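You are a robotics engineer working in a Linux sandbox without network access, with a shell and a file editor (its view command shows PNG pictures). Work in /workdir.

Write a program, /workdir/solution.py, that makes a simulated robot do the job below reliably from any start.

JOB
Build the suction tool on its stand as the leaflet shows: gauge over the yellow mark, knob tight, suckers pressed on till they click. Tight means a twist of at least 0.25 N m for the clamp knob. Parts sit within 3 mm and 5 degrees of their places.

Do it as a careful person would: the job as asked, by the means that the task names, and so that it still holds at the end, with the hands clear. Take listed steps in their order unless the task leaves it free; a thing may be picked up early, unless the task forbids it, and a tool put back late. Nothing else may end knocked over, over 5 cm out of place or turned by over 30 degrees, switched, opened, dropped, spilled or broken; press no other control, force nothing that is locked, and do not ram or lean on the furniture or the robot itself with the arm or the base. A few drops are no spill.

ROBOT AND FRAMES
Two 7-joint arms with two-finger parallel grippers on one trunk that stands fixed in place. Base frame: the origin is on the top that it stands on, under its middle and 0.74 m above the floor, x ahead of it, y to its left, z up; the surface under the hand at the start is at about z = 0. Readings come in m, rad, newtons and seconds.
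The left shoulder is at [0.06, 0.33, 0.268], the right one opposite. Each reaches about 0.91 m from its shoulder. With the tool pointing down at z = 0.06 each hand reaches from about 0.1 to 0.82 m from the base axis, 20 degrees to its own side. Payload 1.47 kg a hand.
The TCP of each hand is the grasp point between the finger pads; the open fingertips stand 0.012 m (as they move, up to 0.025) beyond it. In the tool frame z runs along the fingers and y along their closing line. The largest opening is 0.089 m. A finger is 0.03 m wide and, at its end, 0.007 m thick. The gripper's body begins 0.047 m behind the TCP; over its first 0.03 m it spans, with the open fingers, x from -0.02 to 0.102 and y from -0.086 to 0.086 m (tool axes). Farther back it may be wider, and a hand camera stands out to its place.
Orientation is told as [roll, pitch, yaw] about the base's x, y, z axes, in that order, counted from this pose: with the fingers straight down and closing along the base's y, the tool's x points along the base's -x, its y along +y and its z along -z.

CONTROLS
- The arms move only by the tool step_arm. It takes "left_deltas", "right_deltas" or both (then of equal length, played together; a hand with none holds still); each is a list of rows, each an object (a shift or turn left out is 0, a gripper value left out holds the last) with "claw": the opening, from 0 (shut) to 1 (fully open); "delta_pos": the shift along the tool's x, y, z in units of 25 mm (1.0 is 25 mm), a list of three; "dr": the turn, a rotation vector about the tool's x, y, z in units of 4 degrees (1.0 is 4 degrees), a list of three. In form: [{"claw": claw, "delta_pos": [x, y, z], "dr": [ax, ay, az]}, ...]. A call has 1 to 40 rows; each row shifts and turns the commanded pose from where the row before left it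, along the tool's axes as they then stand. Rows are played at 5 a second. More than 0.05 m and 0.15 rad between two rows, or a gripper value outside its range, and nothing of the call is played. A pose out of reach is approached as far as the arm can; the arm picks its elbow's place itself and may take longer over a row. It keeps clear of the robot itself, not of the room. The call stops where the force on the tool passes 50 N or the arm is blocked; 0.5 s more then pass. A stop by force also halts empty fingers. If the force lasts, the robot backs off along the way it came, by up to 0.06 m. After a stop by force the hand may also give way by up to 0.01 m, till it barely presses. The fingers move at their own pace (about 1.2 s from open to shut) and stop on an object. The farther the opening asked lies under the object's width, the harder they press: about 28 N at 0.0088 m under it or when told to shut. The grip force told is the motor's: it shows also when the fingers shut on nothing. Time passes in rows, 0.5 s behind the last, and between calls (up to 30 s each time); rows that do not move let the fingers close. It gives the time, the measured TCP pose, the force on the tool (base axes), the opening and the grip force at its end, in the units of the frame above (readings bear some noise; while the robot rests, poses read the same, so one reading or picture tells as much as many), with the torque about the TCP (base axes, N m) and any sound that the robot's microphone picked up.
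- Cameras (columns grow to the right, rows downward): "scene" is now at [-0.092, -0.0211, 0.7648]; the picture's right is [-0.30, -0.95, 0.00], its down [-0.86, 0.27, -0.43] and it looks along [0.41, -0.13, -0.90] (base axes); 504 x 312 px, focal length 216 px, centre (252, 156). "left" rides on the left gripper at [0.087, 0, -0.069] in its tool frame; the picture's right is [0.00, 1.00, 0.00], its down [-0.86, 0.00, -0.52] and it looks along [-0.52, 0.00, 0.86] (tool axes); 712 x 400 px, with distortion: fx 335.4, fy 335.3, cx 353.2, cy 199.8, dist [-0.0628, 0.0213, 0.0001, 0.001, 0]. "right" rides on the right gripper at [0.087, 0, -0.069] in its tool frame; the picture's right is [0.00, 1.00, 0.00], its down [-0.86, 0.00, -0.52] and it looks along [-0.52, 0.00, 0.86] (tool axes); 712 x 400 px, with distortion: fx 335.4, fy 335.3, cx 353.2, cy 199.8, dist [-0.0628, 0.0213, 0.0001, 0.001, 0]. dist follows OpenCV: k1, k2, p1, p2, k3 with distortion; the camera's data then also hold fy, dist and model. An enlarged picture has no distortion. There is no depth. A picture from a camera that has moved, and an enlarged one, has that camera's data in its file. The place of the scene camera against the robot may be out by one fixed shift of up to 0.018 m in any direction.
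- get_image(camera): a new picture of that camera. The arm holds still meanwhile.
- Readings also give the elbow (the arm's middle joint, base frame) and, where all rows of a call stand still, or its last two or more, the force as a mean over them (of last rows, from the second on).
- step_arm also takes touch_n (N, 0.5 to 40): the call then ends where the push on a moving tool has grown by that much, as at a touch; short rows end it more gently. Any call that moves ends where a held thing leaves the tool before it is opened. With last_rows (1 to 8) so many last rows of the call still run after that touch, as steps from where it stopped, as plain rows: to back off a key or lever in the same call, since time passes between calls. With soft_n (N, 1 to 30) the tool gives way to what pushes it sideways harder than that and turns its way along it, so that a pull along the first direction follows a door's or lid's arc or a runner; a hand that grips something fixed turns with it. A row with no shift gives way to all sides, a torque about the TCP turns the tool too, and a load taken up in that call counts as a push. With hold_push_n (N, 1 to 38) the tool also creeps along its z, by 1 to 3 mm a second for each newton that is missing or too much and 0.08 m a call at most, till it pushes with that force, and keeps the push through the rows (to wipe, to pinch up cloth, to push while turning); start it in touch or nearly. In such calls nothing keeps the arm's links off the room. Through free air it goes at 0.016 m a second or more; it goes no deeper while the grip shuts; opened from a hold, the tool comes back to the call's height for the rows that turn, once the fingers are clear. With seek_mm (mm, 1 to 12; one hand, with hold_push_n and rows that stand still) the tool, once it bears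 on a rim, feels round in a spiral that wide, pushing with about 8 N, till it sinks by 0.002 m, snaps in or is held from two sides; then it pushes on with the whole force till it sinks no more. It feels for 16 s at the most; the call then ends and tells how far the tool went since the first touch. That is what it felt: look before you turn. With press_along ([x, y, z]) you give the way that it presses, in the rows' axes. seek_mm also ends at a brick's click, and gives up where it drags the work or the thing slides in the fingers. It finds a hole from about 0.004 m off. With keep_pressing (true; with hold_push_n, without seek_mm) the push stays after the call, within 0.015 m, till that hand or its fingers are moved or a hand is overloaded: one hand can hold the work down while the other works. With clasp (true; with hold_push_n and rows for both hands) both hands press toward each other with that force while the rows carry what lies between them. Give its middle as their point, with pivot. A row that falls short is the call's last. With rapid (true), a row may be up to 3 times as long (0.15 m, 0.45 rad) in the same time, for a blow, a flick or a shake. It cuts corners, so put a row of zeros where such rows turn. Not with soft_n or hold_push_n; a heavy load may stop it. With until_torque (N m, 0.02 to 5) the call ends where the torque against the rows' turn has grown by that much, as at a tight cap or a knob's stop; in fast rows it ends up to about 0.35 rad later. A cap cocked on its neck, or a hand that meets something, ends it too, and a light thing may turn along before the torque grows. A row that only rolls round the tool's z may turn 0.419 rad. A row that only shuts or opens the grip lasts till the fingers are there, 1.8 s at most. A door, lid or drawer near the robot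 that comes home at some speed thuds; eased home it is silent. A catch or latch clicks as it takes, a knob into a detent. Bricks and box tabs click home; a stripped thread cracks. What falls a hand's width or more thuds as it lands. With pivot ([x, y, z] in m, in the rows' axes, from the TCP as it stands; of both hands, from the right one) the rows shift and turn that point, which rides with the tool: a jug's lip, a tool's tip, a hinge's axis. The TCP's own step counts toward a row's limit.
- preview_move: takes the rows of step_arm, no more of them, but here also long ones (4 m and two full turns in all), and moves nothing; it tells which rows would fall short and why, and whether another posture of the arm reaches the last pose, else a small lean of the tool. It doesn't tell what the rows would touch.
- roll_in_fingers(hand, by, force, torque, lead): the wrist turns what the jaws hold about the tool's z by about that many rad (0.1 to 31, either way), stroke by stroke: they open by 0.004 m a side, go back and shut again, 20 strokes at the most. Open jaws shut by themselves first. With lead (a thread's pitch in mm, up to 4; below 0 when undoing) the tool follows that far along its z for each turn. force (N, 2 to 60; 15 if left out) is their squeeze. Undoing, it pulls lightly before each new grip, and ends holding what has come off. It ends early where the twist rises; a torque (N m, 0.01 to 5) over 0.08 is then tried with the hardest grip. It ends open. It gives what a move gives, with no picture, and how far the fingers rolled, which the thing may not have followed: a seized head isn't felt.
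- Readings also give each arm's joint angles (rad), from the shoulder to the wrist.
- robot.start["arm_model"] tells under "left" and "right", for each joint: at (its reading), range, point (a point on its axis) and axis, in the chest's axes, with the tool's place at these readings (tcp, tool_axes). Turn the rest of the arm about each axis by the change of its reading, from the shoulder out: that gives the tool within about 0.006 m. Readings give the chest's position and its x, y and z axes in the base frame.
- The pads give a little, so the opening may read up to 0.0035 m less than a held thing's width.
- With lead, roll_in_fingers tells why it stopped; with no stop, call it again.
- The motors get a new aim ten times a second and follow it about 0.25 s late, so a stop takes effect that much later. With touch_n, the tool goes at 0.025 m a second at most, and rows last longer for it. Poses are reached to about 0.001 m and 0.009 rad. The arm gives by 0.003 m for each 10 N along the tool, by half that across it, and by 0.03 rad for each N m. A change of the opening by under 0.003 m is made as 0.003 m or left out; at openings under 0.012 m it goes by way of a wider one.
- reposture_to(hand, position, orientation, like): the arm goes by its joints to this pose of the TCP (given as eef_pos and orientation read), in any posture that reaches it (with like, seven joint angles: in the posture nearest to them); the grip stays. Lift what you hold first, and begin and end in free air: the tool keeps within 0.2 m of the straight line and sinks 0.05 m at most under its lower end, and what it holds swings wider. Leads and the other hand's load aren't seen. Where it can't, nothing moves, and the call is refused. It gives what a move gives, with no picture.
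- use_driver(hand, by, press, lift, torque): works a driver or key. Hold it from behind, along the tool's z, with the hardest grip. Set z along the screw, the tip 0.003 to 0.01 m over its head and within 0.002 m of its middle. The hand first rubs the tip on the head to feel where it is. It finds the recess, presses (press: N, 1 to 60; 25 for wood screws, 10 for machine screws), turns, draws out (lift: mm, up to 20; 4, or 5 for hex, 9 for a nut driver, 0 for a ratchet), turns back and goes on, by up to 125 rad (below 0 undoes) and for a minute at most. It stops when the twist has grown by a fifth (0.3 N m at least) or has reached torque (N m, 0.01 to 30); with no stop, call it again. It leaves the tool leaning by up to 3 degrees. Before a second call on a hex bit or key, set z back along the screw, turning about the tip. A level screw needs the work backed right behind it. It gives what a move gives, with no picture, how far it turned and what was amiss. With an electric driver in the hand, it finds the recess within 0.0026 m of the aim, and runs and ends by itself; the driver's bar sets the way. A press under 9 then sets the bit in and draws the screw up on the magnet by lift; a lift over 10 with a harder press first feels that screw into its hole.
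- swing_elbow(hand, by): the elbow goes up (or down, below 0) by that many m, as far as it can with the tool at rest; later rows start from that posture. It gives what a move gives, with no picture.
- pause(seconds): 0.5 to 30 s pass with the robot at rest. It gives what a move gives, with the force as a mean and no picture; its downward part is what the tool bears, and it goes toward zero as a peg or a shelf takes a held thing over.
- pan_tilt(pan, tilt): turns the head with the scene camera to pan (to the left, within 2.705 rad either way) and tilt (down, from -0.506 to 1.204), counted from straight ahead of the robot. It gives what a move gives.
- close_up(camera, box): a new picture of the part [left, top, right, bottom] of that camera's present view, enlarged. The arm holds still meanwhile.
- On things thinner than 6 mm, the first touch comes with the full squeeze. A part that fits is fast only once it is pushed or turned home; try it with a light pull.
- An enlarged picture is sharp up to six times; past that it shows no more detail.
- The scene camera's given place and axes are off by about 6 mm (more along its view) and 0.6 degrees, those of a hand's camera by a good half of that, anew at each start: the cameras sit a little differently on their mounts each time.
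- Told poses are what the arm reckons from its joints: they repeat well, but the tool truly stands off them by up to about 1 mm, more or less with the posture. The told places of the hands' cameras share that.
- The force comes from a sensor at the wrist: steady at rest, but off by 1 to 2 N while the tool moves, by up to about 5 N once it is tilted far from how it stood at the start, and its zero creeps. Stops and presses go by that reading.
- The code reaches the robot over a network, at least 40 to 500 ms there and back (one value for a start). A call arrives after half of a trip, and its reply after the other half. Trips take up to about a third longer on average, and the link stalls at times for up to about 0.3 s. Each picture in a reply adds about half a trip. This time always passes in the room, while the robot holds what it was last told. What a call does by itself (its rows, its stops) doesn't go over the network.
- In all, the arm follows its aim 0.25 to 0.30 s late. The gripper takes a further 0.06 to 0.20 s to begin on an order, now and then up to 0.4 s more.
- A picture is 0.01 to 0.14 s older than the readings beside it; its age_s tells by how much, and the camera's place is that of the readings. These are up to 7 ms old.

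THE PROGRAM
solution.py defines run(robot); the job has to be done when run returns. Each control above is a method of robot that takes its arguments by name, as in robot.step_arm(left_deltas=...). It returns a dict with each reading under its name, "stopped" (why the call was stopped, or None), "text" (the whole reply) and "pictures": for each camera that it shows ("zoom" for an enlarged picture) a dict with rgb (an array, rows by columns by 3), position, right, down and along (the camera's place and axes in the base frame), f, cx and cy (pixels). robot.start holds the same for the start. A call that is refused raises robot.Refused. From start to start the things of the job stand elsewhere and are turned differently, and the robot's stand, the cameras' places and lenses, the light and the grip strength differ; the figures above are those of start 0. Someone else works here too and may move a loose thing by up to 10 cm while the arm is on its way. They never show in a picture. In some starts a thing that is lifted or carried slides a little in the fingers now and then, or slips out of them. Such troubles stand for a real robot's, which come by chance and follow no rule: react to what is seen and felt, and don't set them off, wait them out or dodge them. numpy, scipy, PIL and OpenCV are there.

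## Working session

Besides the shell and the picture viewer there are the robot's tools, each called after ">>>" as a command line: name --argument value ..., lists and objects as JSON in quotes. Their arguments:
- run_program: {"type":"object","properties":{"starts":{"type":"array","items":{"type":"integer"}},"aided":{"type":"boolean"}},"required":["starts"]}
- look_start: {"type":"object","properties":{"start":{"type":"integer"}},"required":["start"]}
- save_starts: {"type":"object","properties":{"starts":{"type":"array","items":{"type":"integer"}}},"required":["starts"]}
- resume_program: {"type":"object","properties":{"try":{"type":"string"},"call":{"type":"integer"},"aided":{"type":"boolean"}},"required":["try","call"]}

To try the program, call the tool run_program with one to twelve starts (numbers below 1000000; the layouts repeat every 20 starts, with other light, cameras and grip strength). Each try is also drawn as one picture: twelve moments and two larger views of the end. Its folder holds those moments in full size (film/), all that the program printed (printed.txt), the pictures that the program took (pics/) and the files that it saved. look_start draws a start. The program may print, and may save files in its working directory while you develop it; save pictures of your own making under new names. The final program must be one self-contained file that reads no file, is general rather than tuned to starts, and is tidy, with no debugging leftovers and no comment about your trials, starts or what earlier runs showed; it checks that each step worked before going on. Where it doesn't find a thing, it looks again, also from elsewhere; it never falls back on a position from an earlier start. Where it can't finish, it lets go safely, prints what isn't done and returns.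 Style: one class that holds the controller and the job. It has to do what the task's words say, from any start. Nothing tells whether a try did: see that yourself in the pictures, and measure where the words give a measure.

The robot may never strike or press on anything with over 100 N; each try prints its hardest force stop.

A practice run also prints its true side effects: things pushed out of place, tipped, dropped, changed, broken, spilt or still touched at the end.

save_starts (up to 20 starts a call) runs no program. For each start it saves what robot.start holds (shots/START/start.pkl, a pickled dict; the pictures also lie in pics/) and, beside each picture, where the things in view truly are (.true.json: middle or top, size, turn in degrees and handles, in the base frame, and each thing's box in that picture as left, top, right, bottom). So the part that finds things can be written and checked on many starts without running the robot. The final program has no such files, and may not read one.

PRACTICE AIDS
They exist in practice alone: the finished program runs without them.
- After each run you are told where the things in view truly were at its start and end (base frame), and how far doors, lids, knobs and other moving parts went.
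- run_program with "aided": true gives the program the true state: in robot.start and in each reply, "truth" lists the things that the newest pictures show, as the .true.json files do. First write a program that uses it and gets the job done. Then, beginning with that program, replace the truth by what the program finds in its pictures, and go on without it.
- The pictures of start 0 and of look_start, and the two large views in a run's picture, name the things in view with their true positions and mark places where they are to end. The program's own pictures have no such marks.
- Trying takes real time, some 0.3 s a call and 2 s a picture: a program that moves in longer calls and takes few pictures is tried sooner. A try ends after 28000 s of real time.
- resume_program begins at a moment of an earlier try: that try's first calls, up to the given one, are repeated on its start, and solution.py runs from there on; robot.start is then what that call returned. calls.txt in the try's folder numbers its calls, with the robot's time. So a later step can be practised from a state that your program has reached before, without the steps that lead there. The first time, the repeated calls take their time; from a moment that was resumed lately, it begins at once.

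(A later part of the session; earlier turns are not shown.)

```bash
cd /workdir && sed -n 1,400p dev/p5_job.py
```

```text
# ---------------------------------------------------------------- the job

HANDS = ("left", "right")
PARK = np.array([0.5, -0.25, 0.0, 0.95, 0.0, 2.44, 0.0])
HIGH = 0.34         # a TCP this high passes over the leaflet
CLEAR = 0.16        # and this high it is clear of the tool on its stand
STUD_TOP = 0.0985
HOVER = 0.008       # a part waits this far over the stud or nipple while it is lined up
APPROACH = 0.09     # the hand first stops this far short of its grip
SPREAD = 0.024      # the fingers open this much wider than a part to take it
EASE = 0.012        # and this much to let it go
LEANS = np.arange(-12, 14) * np.pi / 13
STEEPEST = 60 * DEG  # the tool never leans farther than this
TIGHT = 0.42        # N m, safely over what the knob needs
PITCH = 1.25        # mm, of the stud's thread
SURE = 0.7          # a find with this share of its outline needs no other explanation
ATTEMPTS = 12       # moves that one part may take
STEPS = ["block", "frame", "knob"] + ["sucker"] * len(NIPPLES)


def glide(start, end, step=0.03, turn=0.12):
    """Poses on the straight way from start to end, a row apart."""
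    rotation = turn_between(start, end)
    count = int(max(1, np.ceil(distance(start, end) / step), np.ceil(np.linalg.norm(rotation) / turn)))
    return [moved(start, (end - start)[:3, 3] * k / count, rotation * k / count) for k in range(1, count + 1)]


def at_height(frame, z):
    return moved(frame, (0, 0, z - frame[2, 3]))


def backed(tool, way):
    return tool @ pose((0, 0, -way))


def raised(place):
    """Whether a part in this pose is up on the stand, not down on the bench."""
    return apply(place, MIDDLE)[2] > 0.045


def upset(place):
    return tilt_of(place) > 10 * DEG


def lifted(kind, place, grasp):
    """Where the tool first goes with a part that it has gripped."""
    if raised(place):
        return moved(grasp, max(0.01, STUD_TOP + HOVER - lowest(kind, place)) * UP)
    return backed(grasp, 0.03)


class Builder:
    """Drives both arms and builds the suction tool. A step that goes wrong raises RuntimeError."""

    def __init__(self, robot):
        self.robot = robot
        self.state = dict(robot.start)
        self.sounds = []
        self.chest = pose(self.state["chest position"])
        self.chest[:3, :3] = np.transpose(self.state["chest axes"])
        self.arms = {hand: {key: np.array(value) for key, value in robot.start["arm_model"][hand].items()}
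                     for hand in HANDS}
        self.lenses = dict(robot.start["pictures"])
        self.mounts = {hand: inverse(self.tool(hand)) @ make_view(self.lenses[hand], np.eye(4))["told"]
                       for hand in HANDS}
        self.corrections = {camera: np.eye(4) for camera in (*HANDS, "scene")}
        self.parked = set()
        self.stand = None
        self.stand_for = {}     # the stand's pose as each arm reckons it
        self.leaflet = None
        self.loose = []         # (kind, pose) of the parts that lie about
        self.fitted = []        # (kind, pose) of the parts on the stand
        self.tried = []         # (hand, pose) of the grips tried since the last part went on
        self.overturned = False  # whether the loose block was seen to lie upside down
        self.doubted = []       # poses in which a part was expected but not seen

    # ------------------------------------------------------------ readings and plain moves

    def call(self, control, **arguments):
        try:
            reply = getattr(self.robot, control)(**arguments)
        except self.robot.Refused as refusal:
            raise RuntimeError(f"{control} was refused: {refusal}") from refusal
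        self.state.update(reply)
        self.sounds += [line for line in reply["text"].splitlines() if line.startswith("heard")]
        return reply

    def tool(self, hand):
        turn = Rotation.from_euler("xyz", self.state[f"{hand}_orientation"]).as_rotvec()
        return pose(self.state[f"{hand}_eef_pos"], turn) @ DOWN

    def opening(self, hand):
        return self.state[f"{hand}_width"]

    def joints(self, hand):
        return np.array(self.state[f"{hand}_joint angles"])

    def step(self, hand, rows, **options):
        self.parked.discard(hand)
        return self.call("step_arm", **{f"{hand}_deltas": rows}, **options)["stopped"]

    def play(self, hand, poses, **options):
        """Pass through the poses; gives why the hand was stopped, or None. Losing a part is an error."""
        while poses:
            steps = [inverse(a) @ b for a, b in zip([self.tool(hand), *poses], poses[:40])]
            stopped = self.step(hand, [{"delta_pos": (step[:3, 3] / 0.025).tolist(),
                                        "dr": (turn_between(np.eye(4), step) / (4 * DEG)).tolist()}
                                       for step in steps], **options)
            if stopped is None:
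                poses = poses[40:]
            elif "left the tool" in stopped:
                self.step(hand, [{}] * 3)
                self.check_hold(hand)
                row = int(re.search(r"row (\d+)", stopped)[1])
                poses = glide(self.tool(hand), poses[row - 1], 0.01) + poses[row:]
            else:
                return stopped
        return None

    def follow(self, hand, poses):
        stopped = self.play(hand, poses)
        if stopped or distance(self.tool(hand), poses[-1]) > 0.015:
            raise RuntimeError(f"the {hand} arm fell short: {stopped or 'out of reach'}")

    def move(self, hand, goal, step=0.02):
        self.follow(hand, glide(self.tool(hand), goal, step, 0.08))

    def settle(self, hand, goal):
        """Move to the pose, and take up what the joints' friction leaves over."""
        for _ in range(3):
            self.move(hand, goal, 0.01)
            if np.hypot(*(self.tool(hand) - goal)[:2, 3]) < 0.35 * MM:
                break

    def feel(self, hand, goal, force, step=0.002):
        """Move until the push has grown by the force; tells whether it did."""
        return self.play(hand, glide(self.tool(hand), goal, step), touch_n=force) is not None

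    def grip(self, hand, opening):
        self.step(hand, [{"claw": min(1.0, opening / 0.0887)}, {}, {}])

    def holds(self, hand):
        return self.opening(hand) > 0.0185 and self.state[f"{hand}_grasp_force"] > 4

    def check_hold(self, hand):
        if not self.holds(hand):
            raise RuntimeError("the part is not between the fingers")

    def reposture(self, hand, goal, like):
        self.call("reposture_to", hand=hand, position=goal[:3, 3].tolist(), like=like.tolist(),
                  orientation=Rotation.from_matrix((goal @ DOWN)[:3, :3]).as_euler("xyz").tolist())

    # ------------------------------------------------------------ the arm's model

    def forward(self, hand, joints):
        """The tool's pose, and each joint's point and axis."""
        arm, frame, points, axes = self.arms[hand], self.chest, [], []
        for point, axis, angle in zip(arm["point"], arm["axis"], joints - arm["at"]):
            points.append(apply(frame, point))
            axes.append(frame[:3, :3] @ axis)
            link = np.eye(4)
            link[:3, :3] = cv2.Rodrigues(axis * angle)[0]
            link[:3, 3] = point - link[:3, :3] @ point
            frame = frame @ link
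        end = np.eye(4)
        end[:3] = np.column_stack([*arm["tool_axes"], arm["tcp"]])
        return frame @ end, np.array(points), np.array(axes)

    def solve(self, hand, goal, joints, rounds=8):
        """Joint angles near the given ones that reach the pose, or None."""
        low, high = self.arms[hand]["range"].T
        for _ in range(rounds):
            tool, points, axes = self.forward(hand, joints)
            error = np.r_[(goal - tool)[:3, 3], 0.3 * turn_between(tool, goal)]
            if np.abs(error).max() < 0.5 * MM:
                return joints
            slope = np.vstack([np.cross(axes, tool[:3, 3] - points).T, 0.3 * axes.T])
            for _ in range(2):
                step = slope.T @ np.linalg.solve(slope @ slope.T + 1e-4 * np.eye(6), error)
                slope[:, ((joints >= high) & (step > 0)) | ((joints <= low) & (step < 0))] = 0
            joints = np.clip(joints + step * min(1, 0.4 / np.abs(step).max()), low, high)
        return None

    def bearing(self, hand, goal):
        """The pose's distance and direction from the shoulder, and the wrist's turn from mid range."""
        x, y, _ = goal[:3, 3] - apply(self.chest, self.arms[hand]["point"][0])
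        return np.hypot(x, y), np.arctan2(y, x), wrap(np.arctan2(-goal[0, 1], goal[1, 1]) + np.pi - np.arctan2(y, x))

    def posture(self, hand, goal):
        """The plain elbow-up posture for a pose, or None."""
        _, direction, wrist = self.bearing(hand, goal)
        first, last = np.sign(self.arms[hand]["axis"][[0, 6], 2])
        return self.solve(hand, goal, np.array([first * direction, 0, 0, 1.9, 0, 1.25, last * wrist]), 40)

    def strain(self, hand, goal, twisting=1.5):
        """How awkward a pose is for an arm: 0 in the middle of its range."""
        reach, _, wrist = self.bearing(hand, backed(goal, 0.25))
        return max(0, 0.27 - reach) * 30 + max(0, reach - 0.55) * 15 + twisting * max(0.1 * abs(wrist), abs(wrist) - 2)

    # ------------------------------------------------------------ keeping clear of things

    def things(self, loose=True):
        parts = [*self.fitted, *(self.loose if loose else [])]
        known = [(STAND, self.stand), (LEAFLET, self.leaflet), *((SHAPES[kind], place) for kind, place in parts)]
        return [(model, place) for model, place in known if place is not None]

    def room(self, hand, poses, points, floor=-0.002):
        """The least gap that these points of the tool keep to anything over the poses; none under the floor."""
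        points = np.vstack([apply(frame, points) for frame in poses])
        fixed = [(POSTS, np.eye(4)), (PARKED[HANDS[hand == "left"]], np.eye(4)), (WALLS, self.stand)]
        return clearance(points, [*self.things(), *fixed]) if points[:, 2].min() > floor else 0.0

    def track(self, hand, poses, joints):
        """The joint angles after following the poses, or None where the arm can't or would hit something."""
        links = []
        for frame in poses:
            joints = self.solve(hand, frame, joints)
            if joints is None or abs(joints[2]) > 1.1:
                return None
            points = self.forward(hand, joints)[1]
            links += [np.linspace(points[3], points[4], 8), points[5:]]
        links, near = np.vstack(links), [*self.things(), (PARKED[HANDS[hand == "left"]], np.eye(4))]
        return joints if min(clearance(links, near, 0.07), links[:, 2].min()) > 0.06 else None

    def route(self, hand, start, end, joints, points, heights):
        """A clear way (up or down, across, up or down), as its poses and the last joint angles; or None."""
        vias = [[]] + [[(0.32, y)] for y in (0.0, -0.2, 0.2)]
        if self.leaflet is not None:
            vias += [[apply(self.leaflet, (0.16, y, 0))[:2]] for y in (-0.32, 0.32)]
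        short = wrap(2 * np.arctan2(*Rotation.from_rotvec(turn_between(start, end)).as_quat()[2:]))
        swing = turn_between(start, moved(end, turn=-short * UP))
        twists = [short] + [short - np.sign(short) * 2 * np.pi] * bool(abs(short) > 0.5)
        for via, height, twist in itertools.product(vias, heights, twists):
            stops = np.array([start[:2, 3], *via, end[:2, 3]])
            lengths = np.r_[0, np.cumsum(np.linalg.norm(np.diff(stops, axis=0), axis=1) + 1e-6)]
            count = int(max(lengths[-1] / 0.025, np.hypot(twist, np.linalg.norm(swing)) / 0.09) * 1.25) + 2
            shares = np.cumsum(np.minimum(np.minimum(np.arange(1, count + 1), np.arange(count, 0, -1)), count / 5))
            across = [moved(moved(start, turn=swing * share),
                            (*(np.interp(share * lengths[-1], lengths, axis) - axis[0] for axis in stops.T),
                             height - start[2, 3]), twist * share * UP) for share in shares / shares[-1]]
            ends = glide(start, at_height(start, height), 0.02), glide(across[-1], end, 0.02)
            if (self.room(hand, across, points, 0.01) > 0.012
                    and self.room(hand, [*ends[0], *ends[1]], points) > 0.001):
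                poses = [*ends[0], *across, *ends[1]]
                final = self.track(hand, poses, joints)
                if final is not None:
                    return poses, final
        return None

    def staging(self, hand, like):
        """Where an arm comes down to from its parked pose, with the wrist turned as for a given pose."""
        shoulder = apply(self.chest, self.arms[hand]["point"][0])
        direction = -0.5 * np.sign(shoulder[1])
        wrist = np.clip(self.bearing(hand, like)[2], -2.8, 2.8)
        return level(*shoulder[:2], HIGH, direction) @ level(0.28, 0, 0, wrist + np.pi) @ DOWN

    def way_to(self, hand, goal, from_park):
        start = self.staging(hand, goal) if from_park else self.tool(hand)
        joints = self.posture(hand, start) if from_park else self.joints(hand)
        low, high = sorted((start[2, 3], goal[2, 3]))
        heights = [high, *(z for z in (0.24, 0.17, low, HIGH) if z >= low and z != high)]
        return self.route(hand, start, goal, joints, gripper_points(0.0887), heights)

    def travel(self, hand, goal):
        """Take the empty hand to a pose, with the other arm parked."""
        self.park(HANDS[hand == "left"])
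        way = None if hand in self.parked else self.way_to(hand, goal, False)
        if way is None:
            if self.way_to(hand, goal, True) is None:
                raise RuntimeError("there is no clear way for the hand")
            self.park(hand)
            start = self.staging(hand, goal)
            self.parked.discard(hand)
            self.reposture(hand, start, self.posture(hand, start))
            way = self.way_to(hand, goal, False)
        if way is None:
            raise RuntimeError("there is no clear way for the hand")
        self.follow(hand, way[0])

    def park(self, hand):
        """Put the arm up over its shoulder, out of the scene camera's view and the other arm's way."""
        if hand in self.parked:
            return
        start = self.tool(hand)
        way = self.stand is not None and self.way_to(hand, self.staging(hand, start), False)
        self.play(hand, way[0] if way else glide(start, at_height(start, 0.45)))
        self.reposture(hand, self.forward(hand, PARK)[0], PARK)
        self.grip(hand, 0.0887)
        self.parked.add(hand)

    def park_both(self):
        for hand in HANDS:
            self.park(hand)

    # ------------------------------------------------------------ looking

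    def look(self, hand, point, radius):
        """An enlarged view from the hand's camera that takes in this much round a point."""
        lens = self.lenses[hand]
        size = np.array(lens["rgb"].shape[1::-1])
        local = apply(inverse(self.tool(hand) @ self.mounts[hand] @ self.corrections[hand]), point)
        half = size / 2 * np.clip(2 * radius * lens["f"] / local[2] / size[1], 0.2, 1)
        middle = np.clip((lens["cx"], lens["cy"]) + lens["f"] * local[:2] / local[2], half, size - half)
        reply = self.call("close_up", camera=hand, box=np.r_[middle - half, middle + half].round().astype(int).tolist())
        return make_view(reply["pictures"]["zoom"], self.corrections[hand])

    def own_fingers(self, hand):
        return fingers(self.opening(hand)), self.tool(hand)

    def circle(self, hand, point, radius, wrists=(-90, 30, 150)):
        """Views of a point from over it, with the wrist turned to each of these angles that can be reached."""
        reach, direction, _ = self.bearing(hand, pose(point))
        for wrist, height in zip(wrists, itertools.cycle((0.17, 0.155))):
            spot = level(*point[:2], height, direction) @ pose((np.clip(reach, 0.25, 0.64) - reach, 0, 0))
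            try:
                self.travel(hand, spot @ level(0, 0, 0, wrist * DEG + np.pi) @ DOWN)
            except RuntimeError:
                continue
            yield self.look(hand, point, radius)

    def overview(self, pan=0.0, tilt=1.05):
        self.park_both()
        self.call("pan_tilt", pan=pan, tilt=tilt)
        tiles = [self.call("close_up", camera="scene", box=[left, top, left + 168, top + 104])["pictures"]["zoom"]
                 for top in (56, 150) for left in (88, 248)]
        return make_view(stitched(tiles), self.corrections["scene"])

    def find_workplace(self):
        """Find the stand and the leaflet, and true up all three cameras on the stand."""
        for pan, tilt in ((0, 1.05), (0, 0.85), (0.6, 1.0), (-0.6, 1.0)):
            view = self.overview(pan, tilt)
            self.stand, self.leaflet = find_stand(view), find_leaflet(view)
            if self.stand is not None and self.leaflet is not None:
                break
        else:
            raise RuntimeError("the stand and its leaflet were not found")
        seen = self.stand
        for hand in sorted(HANDS, key=lambda hand: self.bearing(hand, seen)[0]):
            self.calibrate(hand)
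        if not self.stand_for:
            raise RuntimeError("neither hand could measure the stand")
        shift = pose((self.stand - seen)[:3, 3])
        self.corrections["scene"] = inverse(view["told"]) @ shift @ view["told"]
        self.leaflet = shift @ self.leaflet

    def calibrate(self, hand):
        """Look at the stand from several sides, and solve for its pose and the camera's true seat."""
        marks, seen = np.array([(x, y, z) for x in (-1, 1) for y in (-1, 1) for z in (0, 1.5)]) * 0.04, []
        for view in self.circle(hand, apply(self.stand, (0, 0, 0.04)), 0.1, range(-150, 151, 60)):
            guesses = [moved(self.stand, turn=turn * DEG * UP) for turn in (-3, 0, 3)]
            place, share = best_fit(view, STAND, guesses, 30, [self.own_fingers(hand)], 1.2, (5, 5, 8, 1, 1, 3))
            if share > 0.5:
                seen.append((view["told"], apply(inverse(view["told"]) @ place, marks)))
        if len(seen) < 3:
            return

        def misfit(values):
            stand = apply(level(*values[6:8], 0, values[8]), marks)
            gaps = [apply(told @ pose(values[:3], values[3:6]), points) - stand for told, points in seen]
            return np.r_[np.ravel(gaps) / (0.7 * MM), values[:3] / (5 * MM), values[3:6] / (0.4 * DEG)]

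        values = least_squares(misfit, [0] * 6 + [*self.stand[:2, 3], yaw_of(self.stand)], loss="soft_l1").x
        self.corrections[hand] = pose(values[:3], values[3:6])
        self.stand_for[hand] = level(*values[6:8], 0, values[8])
        self.stand = next(iter(self.stand_for.values()))

    def count(self, kind):
        return sum(other == kind for other, _ in self.loose)

    def note_parts(self, view, hand=None):
        """Bring the list of loose parts up to date from a hand's view, or from the scene camera's.

        Parts that the view can't show stay on the list.
        """
        due = STEPS[len(self.fitted):]
        known = self.things(loose=False) + ([self.own_fingers(hand)] if hand else [])
        finds = [(share, kind, place @ OVERTURNED if kind == "block" and self.overturned else place)
                 for share, kind, place in find_parts(view, known, due)
                 if clearance(place[None, :3, 3], [(WALLS, self.stand)]) > 0
                 and (hand or all(distance(place, at) > 0.008 for at in self.doubted))]
        hidden = covered(view, known)
        for kind, place in self.loose:
            pixels = project(view, apply(place, SHAPES[kind]["corners"]))
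            shown = in_picture(view, pixels).all() and not hidden[tuple(pixels.astype(int).T[::-1])].any()
            finds += [] if shown or raised(place) else [(SURE, kind, place)]
        self.keep(finds, due)
        sure = [(kind, place) for share, kind, place in finds if share >= SURE]
        if hand and sum(kind == due[0] and any(place is at for _, at in sure)
                        for kind, place in self.loose) < due.count(due[0]):
            known += [(SHAPES[kind], place) for kind, place in sure]
            self.keep(finds + find_strays(view, known, due[0], self.stand), due)

    def keep(self, finds, due):
        """Take the surest finds for the loose parts: none twice, and no more than there can be."""
        self.loose = []
        for _, kind, place in sorted(finds, key=lambda find: -find[0]):
            gaps = [np.linalg.norm(apply(place, MIDDLE) - apply(at, MIDDLE)) for _, at in self.loose]
            if self.count(kind) < due.count(kind) and min(gaps, default=1) > 0.021:
                self.loose.append((kind, place))
```

```bash
cd /workdir && sed -n 400,790p dev/p5_job.py
```

```text
                self.loose.append((kind, place))

    def surveys(self):
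        """Views in which to look for parts, each with its hand: the likeliest first, then from ever other places."""
        for hand in set(self.stand_for) - self.parked:
            yield self.look(hand, apply(self.tool(hand), (0, 0, 0.1)), 1.0), hand
        view = self.overview()
        leaflet = find_leaflet(view)
        self.leaflet = self.leaflet if leaflet is None else leaflet
        yield view, None
        places = [place[:3, 3] for place in self.doubted[-1:]] + [apply(self.stand, (0, 0, 0.04))]
        places += [apply(self.stand, (x, y, 0)) for x in (-0.05, 0.2) for y in (-0.3, 0.3)]
        for number, point in enumerate(places):
            hand = min(self.stand_for, key=lambda hand: self.strain(hand, pose(point) @ DOWN, 0))
            yield from ((view, hand) for view in self.circle(hand, point, 0.13 if point[2] > 0.03 else 1.0))
            if number == len(places) - 5:
                yield from ((self.overview(pan, tilt), None) for pan, tilt in ((0.6, 1.1), (-0.6, 1.1), (0, 0.7)))

    def search_for(self, kind):
        """Look round until every part of this kind that is still to be fitted has been seen."""
        for view, hand in self.surveys():
            self.note_parts(view, hand)
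            if self.count(kind) == STEPS[len(self.fitted):].count(kind):
                return
        if not self.count(kind):
            raise LookupError(f"no loose {kind} was found")

    # ------------------------------------------------------------ choosing a grip

    def seats(self, hand, kind):
        """The poses in which a part of this kind may be fitted."""
        middles = [self.stand_for[hand]]
        if kind == "sucker":
            middles = [dict(self.fitted)["frame"] @ level(x * MM, y * MM, 0, 0) for x, y in NIPPLES]
            middles = [middle for middle in middles if all(
                other != kind or np.hypot(*(middle - place)[:2, 3]) > 0.01 for other, place in self.fitted)]
        turns = {"block": 1, "frame": 2}.get(kind, 24)
        return [at_height(middle, PARTS[kind]["seat"]) @ level(0, 0, 0, 2 * np.pi * k / turns)
                for middle in middles for k in range(turns)]

    def free_spots(self, hand, kind, tilts=(0,)):
        """Poses on the bare bench from which a part is easy to take."""
        radius, spots = np.linalg.norm(SHAPES[kind]["corners"][:, :2], axis=1).max(), []
        for x, y in itertools.product(np.arange(0, 0.29, 0.035), np.arange(-0.28, 0.29, 0.035)):
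            spot = self.stand @ level(x, y, 0, 0)
            column = apply(spot, [(0, 0, z) for z in (0.005, 0.02, 0.08, 0.11)])
            gap = clearance(column, [*self.things(), (POSTS, np.eye(4))], radius + 0.08) - radius
            strain = min(self.strain(fitter, spot @ DOWN, 0) for fitter in self.stand_for)
            if gap > 0.025 and strain < 1 and spot[0, 3] > 0.17:
                spots.append((2 * strain + self.strain(hand, spot @ DOWN, 0) + np.hypot(x, y) + 0.1 / gap, spot))
        chosen = []
        for _, spot in sorted(spots, key=lambda spot: spot[0]):
            chosen += [spot] if all(distance(spot, other) > 0.06 for other in chosen) else []
        return [spot @ level(0, 0, 0, yaw) @ tipped(kind, tilt)
                for spot in chosen[:5] for yaw in np.arange(0, 360, 30) * DEG for tilt in tilts]

    def lying_spots(self, hand, kind):
        """Poses on its side from which a part is easy to right: the hand has room off its top."""
        spots = self.free_spots(hand, kind, PARTS[kind]["halfway"])
        wrists = [pose(apply(spot, (0, 0, 0.18)) + 0.15 * UP) @ DOWN for spot in spots]
        return [spot for spot, wrist in zip(spots, wrists)
                if clearance(wrist[None, :3, 3], [*self.things(), (POSTS, np.eye(4))], 0.2) > 0.12
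                and min(self.strain(fitter, wrist, 0) for fitter in self.stand_for) < 0.3]

    def grips(self, hand, kind, place, leans):
        """The grips on a part that have room, as cost, tool pose and the part's pose in the tool's frame."""
        part = PARTS[kind]
        wide, narrow = (gripper_points(part["width"] + spread) for spread in (SPREAD, EASE))
        styles = [(wide, 0.0015), (narrow, 0.0015), (narrow, 0.012)][:2 + (len(leans) > 1)]
        tip = fingertip(part["width"])
        for spin, flip, lean in itertools.product(range(part["alike"]), range(1 + part["alike"] % 2), leans):
            spun = place @ level(0, 0, 0, 2 * np.pi * spin / part["alike"])
            grasp = (spun @ level(0, 0, part["tips"] + 0.008, part["yaw"] + np.pi * flip) @ DOWN
                     @ pose(turn=(0, lean, 0)) @ pose((0, 0, 0.008 - tip)))
            if tilt_of(grasp @ DOWN) > STEEPEST or abs(grasp[2, 1]) > (0.14 if kind == "sucker" else 0.6):
                continue
            for awkward, (points, over) in enumerate(styles):
                for ground, least in [(np.eye(4), over)] + [(spun, 0.0015)] * bool(abs(lean) < STEEPEST):
                    under = least - apply(inverse(ground) @ grasp, [(x, 0, tip) for x in (-0.015, 0.015)])[:, 2].min()
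                    grasp = moved(grasp, max(0, under) * ground[:3, 2])
                gap = self.room(hand, [backed(grasp, way) for way in (0, 0.02, 0.05)], points)
                if gap > 0.003 and (inverse(grasp) @ spun @ (0, 0, part["tips"] + 0.008, 1))[2] < tip + 0.005:
                    again = sum(hand == tried and distance(grasp, at) < 0.015
                                and np.linalg.norm(turn_between(grasp, at)) < 0.4 for tried, at in self.tried)
                    leaning = 2 * tilt_of(grasp @ DOWN) + 4 * min(abs(lean), 1) ** 2 * upset(place)
                    cost = self.strain(hand, grasp) + 0.03 / gap + leaning + again + 5 * awkward
                    yield cost, grasp, inverse(grasp) @ spun
                    break

    def ends(self, hand, kind, grasp, held, goals):
        """The goals at which the hand has room to let the part go, the handiest first."""
        easing, ends = gripper_points(PARTS[kind]["width"] + EASE), []
        for goal in goals:
            tool = goal @ inverse(held)
            gap = tilt_of(tool @ DOWN) < STEEPEST and self.room(hand, [tool], easing[easing[:, 2] < 0])
            if gap > 0.003:
                swing = abs(self.bearing(hand, grasp)[2] - self.bearing(hand, tool)[2])
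                ends.append((self.strain(hand, tool) + 0.02 / gap + 0.15 * swing, goal))
        return [goal for _, goal in sorted(ends, key=lambda end: end[0])]

    def way_with(self, hand, kind, start, joints, held, goal):
        """A clear way for the held part to just over its goal, or None."""
        hover = (at_height(goal, STUD_TOP + HOVER) if raised(goal) else moved(goal, 0.015 * UP)) @ inverse(held)
        load = np.vstack([gripper_points(PARTS[kind]["width"]), apply(held, SHAPES[kind]["point"][::12])])
        heights = [max(start[2, 3], hover[2, 3]) + lift for lift in (0.005, 0.02, 0.035, 0.07, 0.14)] + [HIGH]
        return self.route(hand, start, hover, joints, load, heights)

    def plan(self, kind, goals, leans, wanted=None):
        """Choose a part, a hand, a grip and goals with room and ways between them; or None.

        The chosen part is taken off the list of loose ones.
        """
        everything, choices = self.loose, []
        parts = [index for index, (other, place) in enumerate(everything)
                 if other == kind and (wanted is None or wanted(place))]
        for hand in self.stand_for if parts else []:
            self.loose = everything
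            places = goals(hand, kind)
            for index in parts if places else []:
                self.loose, place = everything[:index] + everything[index + 1:], everything[index][1]
                bias = self.strain(hand, pose(places[0][:3, 3]) @ DOWN, 0) - 2 / (1 + 20 * distance(place, self.stand))
                choices += [(cost + bias, hand, self.loose, grasp, held, places)
                            for cost, grasp, held in self.grips(hand, kind, place, leans)]
        for _, hand, self.loose, grasp, held, places in sorted(choices, key=lambda choice: choice[0])[:200]:
            ends = self.ends(hand, kind, grasp, held, places)
            way = ends and self.posture(hand, grasp) is not None and self.way_to(hand, backed(grasp, APPROACH), True)
            start = lifted(kind, grasp @ held, grasp)
            joints = self.track(hand, [*glide(way[0][-1], grasp), start], way[1]) if way else None
            for number, goal in enumerate(ends[:6] if joints is not None else []):
                if self.way_with(hand, kind, start, joints, held, goal):
                    return hand, kind, grasp, held, ends[number:]
        self.loose = everything
        return None

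    # ------------------------------------------------------------ picking a part up

    def sight(self, hand, kind, place, reach):
        """Measure a loose part that lies within reach mm of where it is expected."""
        model, middle = SHAPES[kind], apply(place, MIDDLE)
        view = self.look(hand, middle, np.linalg.norm(np.ptp(model["corners"], axis=0)[:2]) / 2 + reach * MM)
        even = abs(place[2, 2]) > np.cos(DEG) and abs(lowest(kind, place)) < MM
        turns = [0] if even and kind == "sucker" else np.arange(-0.5, 0.51, 0.25) * reach * DEG * (1 + upset(place))
        guesses = [pose(middle, turn * UP) @ pose(-middle) @ place for turn in turns]
        spread = (5, 5, *((1, 0.3, 0.3) if even else (4, 6, 6)), 8 * (len(turns) > 1))
        found, share = best_fit(view, model, guesses, reach, [*self.things(), self.own_fingers(hand)], spread=spread)
        if share < 0.45:
            self.doubted.append(place)
            raise RuntimeError(f"the {kind} is not where it was seen")
        if even and kind == "block" and not self.overturned and self.tool(hand)[2, 3] > 0.09 and overturned(view, found):
            self.overturned = True
            raise RuntimeError("the block lies upside down")
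        if even:
            return moved(place, (found - place)[:3, 3] * (1, 1, 0), turn_between(place, found) * UP)
        return found

    def pick(self, hand, kind, grasp, held):
        """Grip the part, following it by sight all the way down; gives its pose in the tool's frame."""
        self.tried.append((hand, grasp))
        self.park(hand)
        self.travel(hand, backed(grasp, APPROACH))
        wide = PARTS[kind]["width"] + SPREAD
        roomy = self.room(hand, [backed(grasp, way) for way in (0, 0.02, 0.05)], gripper_points(wide)) > 0.003
        self.grip(hand, wide if roomy else PARTS[kind]["width"] + EASE)
        place = self.sight(hand, kind, grasp @ held, 20)
        for _ in range(4):
            self.move(hand, backed(place @ inverse(held), 0.04))
            place, before = self.sight(hand, kind, place, 12), place
            if distance(place, before) < 2 * MM:
                break
        grasp = place @ inverse(held)
        if self.room(hand, [grasp], gripper_points(self.opening(hand))) < 0.001:
            raise RuntimeError(f"the {kind} lies too close to something for this grip")
        self.settle(hand, backed(grasp, 0.033))
        if self.feel(hand, grasp, 6, 0.004):
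            raise RuntimeError(f"the fingers met something on their way down to the {kind}")
        place = self.sight(hand, kind, place, 6)
        if distance(place @ inverse(held), self.tool(hand)) > 4 * MM:
            raise RuntimeError(f"the {kind} moved away from the fingers")
        self.grip(hand, PARTS[kind]["asked"])
        self.check_hold(hand)
        self.overturned = False
        return moved(held, ((inverse(self.tool(hand)) @ place - held)[:3, 3]) * (1, 0, 1))

    def lift(self, hand, kind, held):
        """Lift the gripped part; tells whether it came. One that is fast on the stand is left there."""
        grasp = self.tool(hand)
        goal = lifted(kind, grasp @ held, grasp)
        if not raised(grasp @ held):
            clear = moved(grasp, 0.008 * UP)
            self.follow(hand, glide(grasp, clear, 0.004) + glide(clear, goal, 0.008))
        elif self.feel(hand, goal, 8):
            self.move(hand, grasp, 0.002)
            return False
        return True

    def carry(self, hand, kind, held, goals):
        """Carry the part to just over the first of the goals that it has a clear way to; gives that goal."""
        for goal in goals[:16]:
            way = self.way_with(hand, kind, self.tool(hand), self.joints(hand), held, goal)
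            if way:
                self.follow(hand, way[0])
                return goal
        raise RuntimeError(f"there is no clear way for the {kind}")

    def set_down(self, hand, kind, held, spots):
        spot = self.carry(hand, kind, held, spots)
        self.feel(hand, moved(spot, -0.004 * UP) @ inverse(held), 3)
        self.grip(hand, PARTS[kind]["width"] + SPREAD)
        self.move(hand, backed(self.tool(hand), APPROACH), 0.01)
        self.loose.append((kind, spot))

    # ------------------------------------------------------------ fitting it

    def in_hand(self, hand, kind, held):
        """Measure how the part sits in the fingers; gives that and the part as it now looks."""
        self.check_hold(hand)
        tool, others = self.tool(hand), [self.own_fingers(hand)]
        model = sucker(min(1.0, self.opening(hand) / 0.0295)) if kind == "sucker" else SHAPES[kind]
        place = tool @ held
        if kind == "sucker":
            place = tool @ moved(DOWN, held[:3, 3], np.cross(-UP, held[:3, 2]))
        view = self.look(hand, apply(place, (0, 0, 0.012)), {"sucker": 0.03, "frame": 0.1}.get(kind, 0.04))
        guesses = [moved(place, -drop * MM * UP, tool[:3, 1] * pitch * DEG + UP * yaw * DEG)
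                   for drop in (0, 4, 8) for pitch in (0, -8, 8) for yaw in ((0, -17, 17) if kind == "knob" else (0,))]
        spread = (4, 1, 4, 1, 6, {"knob": 15, "sucker": 0}.get(kind, 1.5))
        results = [fit(view, model, guess, spread, others, 1.5, tool[:3, :3])
                   for guess in (place, search(view, model, guesses, 6, others))]
        place, share = max(results, key=lambda result: result[1])
        if share < 0.3:
            raise RuntimeError(f"the {kind} doesn't sit properly in the fingers")
        return inverse(tool) @ place, (model, place)

    def line_up(self, hand, kind, held, seat):
        """Measure the held part and what it goes on from the same spot; gives its hold and its seat."""
        held, part = self.in_hand(hand, kind, held)
        model, base = (SHAPES["frame"], dict(self.fitted)["frame"]) if kind == "sucker" else (STAND, self.stand_for[hand])
        others = [thing for thing in self.things() if thing[0] is not model] + [part, self.own_fingers(hand)]
        view = self.look(hand, seat[:3, 3] - 0.02 * UP, 0.06 if kind == "sucker" else 0.1)
        found, share = fit(view, model, base, (0.7, 0.7, 0.7, 0.1, 0.1, 0.3), others, 1.0)
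        point = apply(found @ inverse(base), seat[:3, 3]) if share > 0.4 else seat[:3, 3]
        return held, level(*point, yaw_of(part[1] if kind in ("knob", "sucker") else seat))

    def insert(self, hand, kind, held, seat):
        """Lower the part over the stud or nipple until it bears; gives its hold and its seat."""
        slack = {"knob": 0.0105, "sucker": 0.004}.get(kind, 0.002)
        for _ in range(4):
            self.move(hand, at_height(seat, STUD_TOP + HOVER) @ inverse(held), 0.005)
            held, aim = self.line_up(hand, kind, held, seat)
            self.settle(hand, at_height(aim, STUD_TOP + 0.003) @ inverse(held))
            goal = moved(aim, -0.003 * UP) @ inverse(held)
            for feeling_round in (False, True, True):
                if feeling_round:
                    self.step(hand, [{}] * 5, hold_push_n=9, seek_mm=3, press_along=(-self.tool(hand)[2, :3]).tolist())
                self.feel(hand, moved(goal, (self.tool(hand) - goal)[:3, 3] * (1, 1, 0) * feeling_round), 5)
                if (self.tool(hand) @ held - aim)[2, 3] < slack:
                    return held, aim
            self.move(hand, at_height(self.tool(hand) @ held, STUD_TOP + HOVER) @ inverse(held), 0.005)
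        raise RuntimeError(f"the {kind} would not go on")

    def release(self, hand, kind):
        self.grip(hand, PARTS[kind]["width"] + EASE)
        self.move(hand, at_height(self.tool(hand), CLEAR), 0.01)

    def tighten(self, hand, seat):
        """Run the knob down the stud until the twist is reached."""
        self.grip(hand, 0.050)
        self.settle(hand, level(*seat[:2, 3], self.tool(hand)[2, 3], yaw_of(self.tool(hand) @ DOWN)) @ DOWN)
        for _ in range(6):
            stopped = self.call("roll_in_fingers", hand=hand, by=31, force=15, torque=TIGHT, lead=PITCH)["stopped"]
            if stopped and "torque asked" in stopped:
                return
        raise RuntimeError("the knob did not come tight")

    def clicked(self):
        """Whether the last thing heard of the sucker was its snapping on, and not its popping off."""
        sounds = re.findall("snap|click|pop", " ".join(self.sounds))
        return bool(sounds) and sounds[-1] != "pop"

    def press_home(self, hand, seat):
        """Press on the sucker's cup with the shut fingertips, harder each time; tells whether it clicked."""
        top = level(*seat[:2, 3], seat[2, 3] + 0.029 + fingertip(0.0), yaw_of(self.tool(hand) @ DOWN)) @ DOWN
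        for force in (24, 33, 40, 40):
            if self.clicked():
                break
            self.grip(hand, 0.0)
            self.settle(hand, moved(top, 0.005 * UP))
            self.feel(hand, moved(top, -0.018 * UP), force, 0.001)
            self.move(hand, at_height(top, CLEAR), 0.005)
        return self.clicked()

    def inspect(self, hand, kind, seat):
        """Measure the part that was let go on its seat, from other sides if need be; gives its pose."""
        self.grip(hand, 0.0887)
        point, radius = apply(seat, MIDDLE), {"frame": 0.09, "block": 0.05}.get(kind, 0.035)
        turns = np.arange(0, 51, 5) if kind == "knob" else [0]
        guesses = [moved(seat, rise * MM * UP, turn * DEG * UP) for turn in turns for rise in (0, 4, 8)]
        for view in itertools.chain([self.look(hand, point, radius)], self.circle(hand, point, radius)):
            place, share = best_fit(view, SHAPES[kind], guesses, 2, [*self.things(), self.own_fingers(hand)],
                                    spread=(1, 1, 3, 1, 1, 0 if kind == "sucker" else 4))
            if share > 0.4 and distance(place, seat) < 2.5 * MM and tilt_of(place) < 4 * DEG:
                return level(*place[:2, 3], seat[2, 3], yaw_of(place))
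        raise RuntimeError(f"the {kind} is not on its seat")

    # ------------------------------------------------------------ the job, step by step

    def next_move(self, kind):
        """Right a part that has fallen over; else fit one; else move one, or what lies by it, to make room."""
        places = [place for other, place in self.loose if other == kind]
        options = [(kind, self.free_spots, LEANS, upset), (kind, self.seats, [0]),
                   (kind, self.lying_spots, LEANS, upset), (kind, self.free_spots, LEANS)]
        options += [(other, self.free_spots, LEANS, lambda at: min(distance(at, place) for place in places) < 0.12)
                    for other in PARTS if other != kind]
        for option in options:
            plan = self.plan(*option)
            if plan:
                return plan
        self.park_both()
        self.doubted += places
        self.loose = [part for part in self.loose if part[0] != kind]
        raise RuntimeError(f"no hand can get at the {kind}")

    def work_on(self, kind):
        """Make one move towards fitting a part of this kind; tells whether one is on now."""
        self.search_for(kind)
        hand, kind, grasp, held, goals = self.next_move(kind)
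        held = self.pick(hand, kind, grasp, held)
        self.sounds.clear()
        fast = not self.lift(hand, kind, held)
        if fast:
            place = self.tool(hand) @ held
            seat = min(self.seats(hand, kind), key=lambda seat: np.linalg.norm(seat - place))
            if kind in ("block", "frame") or np.hypot(*(seat - place)[:2, 3]) > 0.005:
                raise RuntimeError(f"the {kind} is caught on the stand")
        elif not raised(goals[0]):
            self.set_down(hand, kind, held, goals)
            return False
        else:
            try:
                held, seat = self.insert(hand, kind, held, self.carry(hand, kind, held, goals))
            except RuntimeError:
                if self.holds(hand):
                    self.set_down(hand, kind, held,
                                  self.ends(hand, kind, self.tool(hand), held, self.free_spots(hand, kind)))
                raise
        if kind == "knob":
            self.tighten(hand, seat)
        self.release(hand, kind)
        if kind == "sucker" and not self.press_home(hand, seat) and not fast:
            raise RuntimeError("a sucker did not click")
        self.fitted.append((kind, self.inspect(hand, kind, seat)))
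        return True

    def fit_part(self, kind):
        self.tried, self.doubted = [], []
        self.park_both()
        for _ in range(ATTEMPTS):
            try:
                if self.work_on(kind):
                    return
            except RuntimeError as setback:
                print(f"Setback: {setback}.")
                self.let_go()
        raise RuntimeError(f"the {kind} could not be fitted")

    def let_go(self):
        """Lower what a hand still holds onto whatever is under it, open, and draw back far enough to see it."""
        for hand in set(HANDS) - self.parked:
            if self.holds(hand):
                self.step(hand, [{"delta_pos": (-0.2 * self.tool(hand)[2, :3]).tolist()}] * 40, touch_n=3)
            self.grip(hand, self.opening(hand) + 0.015)
            back = backed(self.tool(hand), 0.05)
            self.play(hand, glide(self.tool(hand), back, 0.01) + glide(back, at_height(back, max(back[2, 3], CLEAR))))
            self.grip(hand, 0.0887)

    def build(self):
        try:
            self.find_workplace()
            for kind in STEPS:
                self.fit_part(kind)
            print("The suction tool is built.")
        except (RuntimeError, LookupError) as failure:
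            print(f"Giving up: {failure}. Not fitted: {', '.join(STEPS[len(self.fitted):])}.")
            self.let_go()
        self.park_both()


def run(robot):
    Builder(robot).build()
```

```bash
cd /workdir && for f in mk.sh p6_dev.py p7_drop.py st.py lg.py pic.py L.py tplan.py tlying.py; do echo "#### $f"; cat dev/$f; done
```

```text
#### mk.sh
cd /workdir; cat dev/p1_geo.py dev/p2_models.py dev/p3_fit.py dev/p4_find.py dev/p5_job.py > dev/final.py
if [ "$1" = final ]; then cp dev/final.py solution.py; elif [ "$1" = drop ]; then cat dev/final.py dev/p6_dev.py dev/p7_drop.py > solution.py; else cat dev/final.py dev/p6_dev.py > solution.py; fi
python3 -m py_compile solution.py
#### p6_dev.py

# ======== dev wrapper
import time as _time, pickle as _pk, traceback as _tb
_LOG=open('log.txt','w'); _REC=[]
def _log(*a): print(*a,file=_LOG,flush=True)
def _show(T): return '['+' '.join(f'{x:.1f}' for x in np.r_[T[:3,3]*1000,Rotation.from_matrix(T[:3,:3]).as_euler('xyz',degrees=True)])+']'
def _fmt(x):
    if isinstance(x,np.ndarray) and x.shape==(4,4): return _show(x)
    if isinstance(x,np.ndarray): return str(np.round(x,3).tolist()) if x.size<9 else '..'
    if isinstance(x,(tuple,list)): return '('+','.join(_fmt(y) for y in x[:(1 if isinstance(x,list) else 8)])+')'
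    if isinstance(x,dict): return '{}'
    if isinstance(x,float): return f'{x:.4g}'
    return str(x)
_NAMES={id(v):k for k,v in {**SHAPES,'stand':STAND,'leaflet':LEAFLET}.items()}
_fit=fit; _cur={}
def fit(view,model,guess,spread,others=(),*a,**k):
    r=_fit(view,model,guess,spread,others,*a,**k)
    if _cur.get('cam')!='scene' and _cur.get('in')!='note_parts':
        _log(f"      fit {_NAMES.get(id(model),'squashed')} pic{_cur.get('n')} {_show(r[0])} d={np.round((r[0]-guess)[:3,3]*1000,1).tolist()} share {r[1]:.2f}")
        _REC.append(dict(n=_cur.get('n'),where=_cur.get('in'),name=_NAMES.get(id(model),'squashed'),guess=guess,place=r[0],share=r[1],camera=view['camera'],spread=spread,
            others=[(_NAMES.get(id(m)),p) for m,p in others],width=_cur['b'].opening(_cur['cam']),tool=_cur['b'].tool(_cur['cam']),truth=_cur.get('truth')))
    return r
class Dev(Builder):
    n=0
    def call(self,control,**k):
        _cur['b']=self; self.n+=1
        try: r=super().call(control,**k)
        except RuntimeError as e: _log('   REFUSED',e); raise
        if control=='close_up':
            _cur.update(cam=k['camera'],n=self.n,truth=r.get('truth')); self.truth=r.get('truth')
            if k['camera']=='scene': self.truths.update({(t_['name'],*t_['centre']):t_ for t_ in self.truth or []})
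            return r
        if control=='pan_tilt': self.truths={}
        h=k.get('hand') or next((x for x in HANDS if x+'_deltas' in k),None)
        if h:
            ex=[l[:160] for l in r['text'].split('\n') if not l.startswith(('left','right','chest','head','time','stopped','truth'))]
            op={a:b for a,b in k.items() if not a.endswith('deltas') and a not in('position','orientation','like','hand')}
            _log(f"   #{self.n} {control[:4]} {h[0]} t={r.get('time')} n={len(k.get(h+'_deltas',[]))} {op or ''} {_show(self.tool(h)@DOWN)} F={r[h+'_force']} T={r[h+'_wrist_torque']} w={r[h+'_width']}/{r[h+'_grasp_force']} q3,7={r[h+'_joint angles'][2]},{r[h+'_joint angles'][6]}",(r['stopped'] or '')[:90],*ex)
        return r
def _wrap(name):
    f=getattr(Builder,name)
    def g(self,*a,**k):
        old=_cur.get('in'); _cur['in']=name; t=_time.process_time()
        if name in ('work_on','pick','insert','tighten','press_home','calibrate','let_go','set_down','put_back','lift','carry'): _log('>>',name,_fmt(a[:2]))
        try: r=f(self,*a,**k)
        except RuntimeError as e: _log('!!',name,e); raise
        finally: _cur['in']=old
        extra=''
        if name in('in_hand','sight','inspect') and getattr(self,'truth',None):
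            pl=r[1][1] if name=='in_hand' else r
            c=apply(pl,{'block':(-.003,0,.012),'frame':(0,0,.012),'knob':(0,0,.0105),'sucker':(0,0,.0145)}[a[1]])
            ts=[t_ for t_ in self.truth if a[1] in t_['name']]
            if ts:
                t_=min(ts,key=lambda t_:np.linalg.norm(c-t_['centre'])); extra=f"ERR {np.round((c-t_['centre'])*1000,1).tolist()} tilt {np.degrees(tilt_of(pl)):.1f} true tilt {t_['tilt']}"
        if name=='note_parts': extra=f'pic{self.n} {a[1]} '+' '.join(f"{k_[:2]}({p[0,3]*1000:.0f},{p[1,3]*1000:.0f},{np.degrees(tilt_of(p)):.0f})" for k_,p in self.loose)+''.join(f" ODD {t_['name'][-6:]}{t_['centre']} tilt {t_['tilt']}" for t_ in (getattr(self,'truths',None) or {}).values() if 'leaf' not in t_['name'] and t_['tilt']>4)
        if name=='calibrate': extra=_fmt((self.corrections[a[0]],self.stand_for.get(a[0])))
        _log('<<',name,_fmt(r) if r is not None else '',extra,f'cpu {_time.process_time()-t:.1f}')
        return r
    setattr(Dev,name,g)
for _n in ('work_on','carry','lift','put_back','pick','insert','tighten','press_home','calibrate','let_go','next_move','in_hand','sight','inspect','line_up','note_parts','set_down')+tuple(globals().get('_EXTRA',())):
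    if hasattr(Builder,_n): _wrap(_n)
def run(robot):
    try: Dev(robot).build()
    except Exception: _log(_tb.format_exc()); raise
    finally: _pk.dump(_REC,open('rec.pkl','wb')); _LOG.close()
#### p7_drop.py

# ======== dev: let each part fall once on its way over the stand
_carry=Dev.carry
def _dropping(self,hand,kind,held,goals):
    goal=goals[0]
    st=self.__dict__.setdefault('_dropped',set())
    rng=self.__dict__.setdefault('_rng',np.random.default_rng(int(abs(self.stand[0,3])*1e7)))
    n=len(self.fitted)
    if raised(goal) and n not in st and n in _DROP_AT:
        st.add(n)
        way=self.way_with(hand,kind,self.tool(hand),self.joints(hand),held,goal)
        far=rng.uniform(0.02,0.10)
        k=next(i for i,p in enumerate(way[0]) if np.hypot(*(p@held-self.stand)[:2,3])<far or i==len(way[0])-1)
        self.follow(hand,way[0][:k+1]); _log('DROP',kind,_show(inverse(self.stand)@self.tool(hand)@held))
        self.grip(hand,self.opening(hand)+.02); self.step(hand,[{}]*5)
        t=self.call('close_up',camera='scene',box=[88,56,416,254]).get('truth') or []
        for t_ in t:
            if kind in t_['name'] and all(np.hypot(*(np.array(t_['centre'])-p[:3,3])[:2])>.008 for k_,p in self.fitted+self.loose if k_==kind):
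                _log('DROPPED at',np.round(apply(inverse(self.stand),t_['centre'])*1000).tolist(),t_['centre'],'tilt',t_['tilt'])
        raise RuntimeError('dev drop')
    return _carry(self,hand,kind,held,goals)
Dev.carry=_dropping
_DROP_AT=range(7)
#### st.py
import sys,re,glob
# compact per-part summary of the runs given by prefix
for d in sorted(sum((glob.glob(f'/workdir/runs/{p}*') for p in sys.argv[1:]),[]),key=lambda s:[int(x) for x in re.findall(r'\d+',s)]):
    try: L=open(d+'/log.txt').read().split('\n')
    except: continue
    out=[]; ph=''
    for l in L:
        l=re.sub(r", 'press_along': \[.*?\]",'',l)
        m=re.match(r'>> (\w+) \((.*)',l)
        if m:
            ph=m[1]
            if ph=='pick': a=m[2].split(','); out.append(f'\n  {a[0][0]}-{a[1][:2]}')
            continue
        if l.startswith('!! work_on'): out.append('!!'+l[11:60])
        if l.startswith('<< set_down'): out.append('DOWN')
        if 'Traceback' in l: out.append('CRASH')
        if l.startswith('<< in_hand'): out.append('|')
        m=re.match(r'\s+#(\d+) (\w+) .*? \[(\S+) (\S+) (\S+) .*F=\[.*?, .*?, (.*?)\].* w=(\S+)',l)
        if m:
            if 'heard' in l: out.append('<'+l.split('heard: ')[1][:12].strip()+'>')
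            if ph=='pick' and 'sucker' and float(m[7].split('/')[1])>2 and out and '-su' in ''.join(out).split('\n')[-1]: out.append(m[7][2:])
            if ph in('insert','press_home') and ('touch_n' in l or 'seek' in l): out.append(('S' if 'seek' in l else 'P' if ph=='press_home' else 't')+f"{float(m[5]):.0f}"+('' if 'stopped' in l or 'seek' in l else '~'))
            if m[2]=='roll': out.append('R'+re.search(r'rolled: (\d+)',l)[1]+('!' if 'torque asked' in l else ''))
    print(d.split('/')[-1],' '.join(out))
#### lg.py
import sys,re
# usage: lg.py rundir from_pattern nlines [all]
L=open(f'/workdir/runs/{sys.argv[1]}/log.txt').read().split('\n')
pat=sys.argv[2]; occ=1
if '@' in pat: pat,occ=pat.split('@'); occ=int(occ)
i=[k for k,l in enumerate(L) if re.search(pat,l)][occ-1]; n=int(sys.argv[3]); full=len(sys.argv)>4
if n<0: L=L[max(0,i+n):i+1]
else: L=L[i:i+n]
for l in L:
    l=re.sub(r", 'press_along': \[.*?\]",'',l)
    if not full and l.startswith('   #') and not re.search('stopped|heard|roll|twist|touch|hold_push',l): continue
    l=re.sub(r' q3,7=\S+| cpu \S+| t=\S+','',l); l=l.replace('the force on the tool changed by as much as was asked; the','TOUCH').replace('stopped in ','').replace(' (right hand):','').replace(' (left hand):','')
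    if 'roll' not in l: l=re.sub(r' T=\[.*?\]','',l)
    l=re.sub(r'<< (in_hand|line_up) \(.*\) ',r'<< \1 ',l).replace(', ',',')
    print(l.strip()[:330])
#### pic.py
import glob,json,numpy as np
from PIL import Image
def calls(run): return [l.split()[-1] for l in open(f'/workdir/runs/{run}/calls.txt') if l[:1].isdigit()]
def pic(run,n):
    k=sum(c in('close_up','get_image') for c in calls(run)[:n])
    f=sorted(glob.glob(f'/workdir/runs/{run}/pics/*zoom*.png'))[k-1]
    d={a:(np.array(b) if isinstance(b,list) else b) for a,b in json.load(open(f[:-4]+'.json')).items()}; d['rgb']=np.array(Image.open(f).convert('RGB')); return d
#### L.py
import pickle,types,glob,time
from PIL import Image
for f in ('p1_geo','p2_models','p3_fit','p4_find'): exec(open(f'/workdir/dev/{f}.py').read())
def NS(d): return types.SimpleNamespace(**d)
def overlay(pic,view,items,scale=2,others=()):
    im=cv2.resize(pic['rgb'],None,fx=scale,fy=scale,interpolation=cv2.INTER_CUBIC)
    for m,pl in items:
        e=visible_edges(view,m,pl,[o for o in list(items)+list(others) if o[0] is not m])
        px=(project(view,apply(pl,e['point']))+.5)*scale-.5
        for p,o in zip(px,e['outline']):
            cv2.circle(im,(int(p[0]*16),int(p[1]*16)),16,(0,255,0) if o else (255,0,255),-1,cv2.LINE_AA,4)
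    return im
def mont(ims,cols,out='/workdir/dev/t.png'):
    h=max(i.shape[0] for i in ims); w=max(i.shape[1] for i in ims)
    W=np.zeros((h*((len(ims)+cols-1)//cols),w*cols,3),np.uint8)
    for k,i in enumerate(ims): W[k//cols*h:k//cols*h+i.shape[0],k%cols*w:k%cols*w+i.shape[1]]=i
    Image.fromarray(W).save(out)
def P(f): return pickle.load(open('/workdir/'+f,'rb'))
def show(T): return np.round(np.r_[T[:3,3]*1000,Rotation.from_matrix(T[:3,:3]).as_euler('xyz',degrees=True)],2)
np.set_printoptions(suppress=True,linewidth=160)
#### tplan.py
exec(open('/workdir/dev/L.py').read()); exec(open('/workdir/dev/p5_job.py').read())
import sys
lay=P('dev/layouts.pkl')
def setup(i):
    r=types.SimpleNamespace(start=P(f'shots/{i}/start.pkl')); b=Builder(r); L=lay[i]; sh=pose((*-L['shift'],0))
    b.stand=sh@L['S']; b.leaflet=sh@L['L']; b.loose=[(k,sh@p) for k,p in L['parts']]; b.stand_for={h:b.stand for h in HANDS}; b.parked=set(HANDS)
    return b
def play(b,n=12):
    out=[]
    for _ in range(n):
        if len(b.fitted)==7: break
        kind=STEPS[len(b.fitted)]
        try: h,kind,g,held,goal=b.next_move(kind); goal=goal[0]
        except RuntimeError: out.append('FAIL '+str([show(p).round().tolist() for k,p in b.loose if k==kind])); break
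        gap=b.room(h,[g],gripper_points(PARTS[kind]['width']+.024)); B=b.bearing(h,g); B2=b.bearing(h,goal@inverse(held))
        if raised(goal): out.append(f'{kind[0]}{h[0]} r{B[0]*100:.0f} g{gap*1000:.0f} w{np.degrees(B[2]):.0f}>{np.degrees(B2[2]):.0f}'); b.fitted.append((kind,goal))
        else: out.append(f'MOVE {h[0]} g{gap*1000:.0f} lean{np.degrees(tilt_of(g@DOWN)):.0f}>{np.degrees(tilt_of(goal@inverse(held)@DOWN)):.0f} {show(g@held)[:2].round()}>{show(goal)[:2].round()}'); b.loose.append((kind,goal))
    return out
if __name__=='__main__' and 'tplan' in sys.argv[0]:
  for i in [int(a) for a in sys.argv[1:]] or range(20):
    t=time.time(); print(i,'|'.join(play(setup(i))),round(time.time()-t))
#### tlying.py
exec(open('/workdir/dev/tplan.py').read())
rng=np.random.default_rng(int(sys.argv[1]))
for k in range(int(sys.argv[2])):
    i=rng.integers(20); b=setup(i)
    kind=['sucker','sucker','sucker','knob'][k%4]
    n=STEPS.index(kind)+(3 if kind=='sucker' else 0)
    for kd in STEPS[:n]: b.fitted.append((kd,b.seats('left',kd)[0]))
    b.loose=[(kd,p) for kd,p in b.loose if kd in STEPS[n:] and kd!=kind]
    tilt=PARTS[kind]['rests'][1 if k%4<2 else 2]
    while True:
        p=b.stand@level(rng.uniform(-.15,.3),rng.uniform(-.35,.35),0,rng.uniform(0,6.28))@tipped(kind,tilt)
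        if p[0,3]>.08 and clearance(apply(p,SHAPES[kind]['corners']),[*b.things(),(POSTS,np.eye(4))])>.002: break
    b.loose.append((kind,p)); t=time.time()
    print(i,kind,show(p).round(),show(inverse(b.stand)@p)[:2].round(),'|'.join(play(b,3)),round(time.time()-t),flush=True)
```

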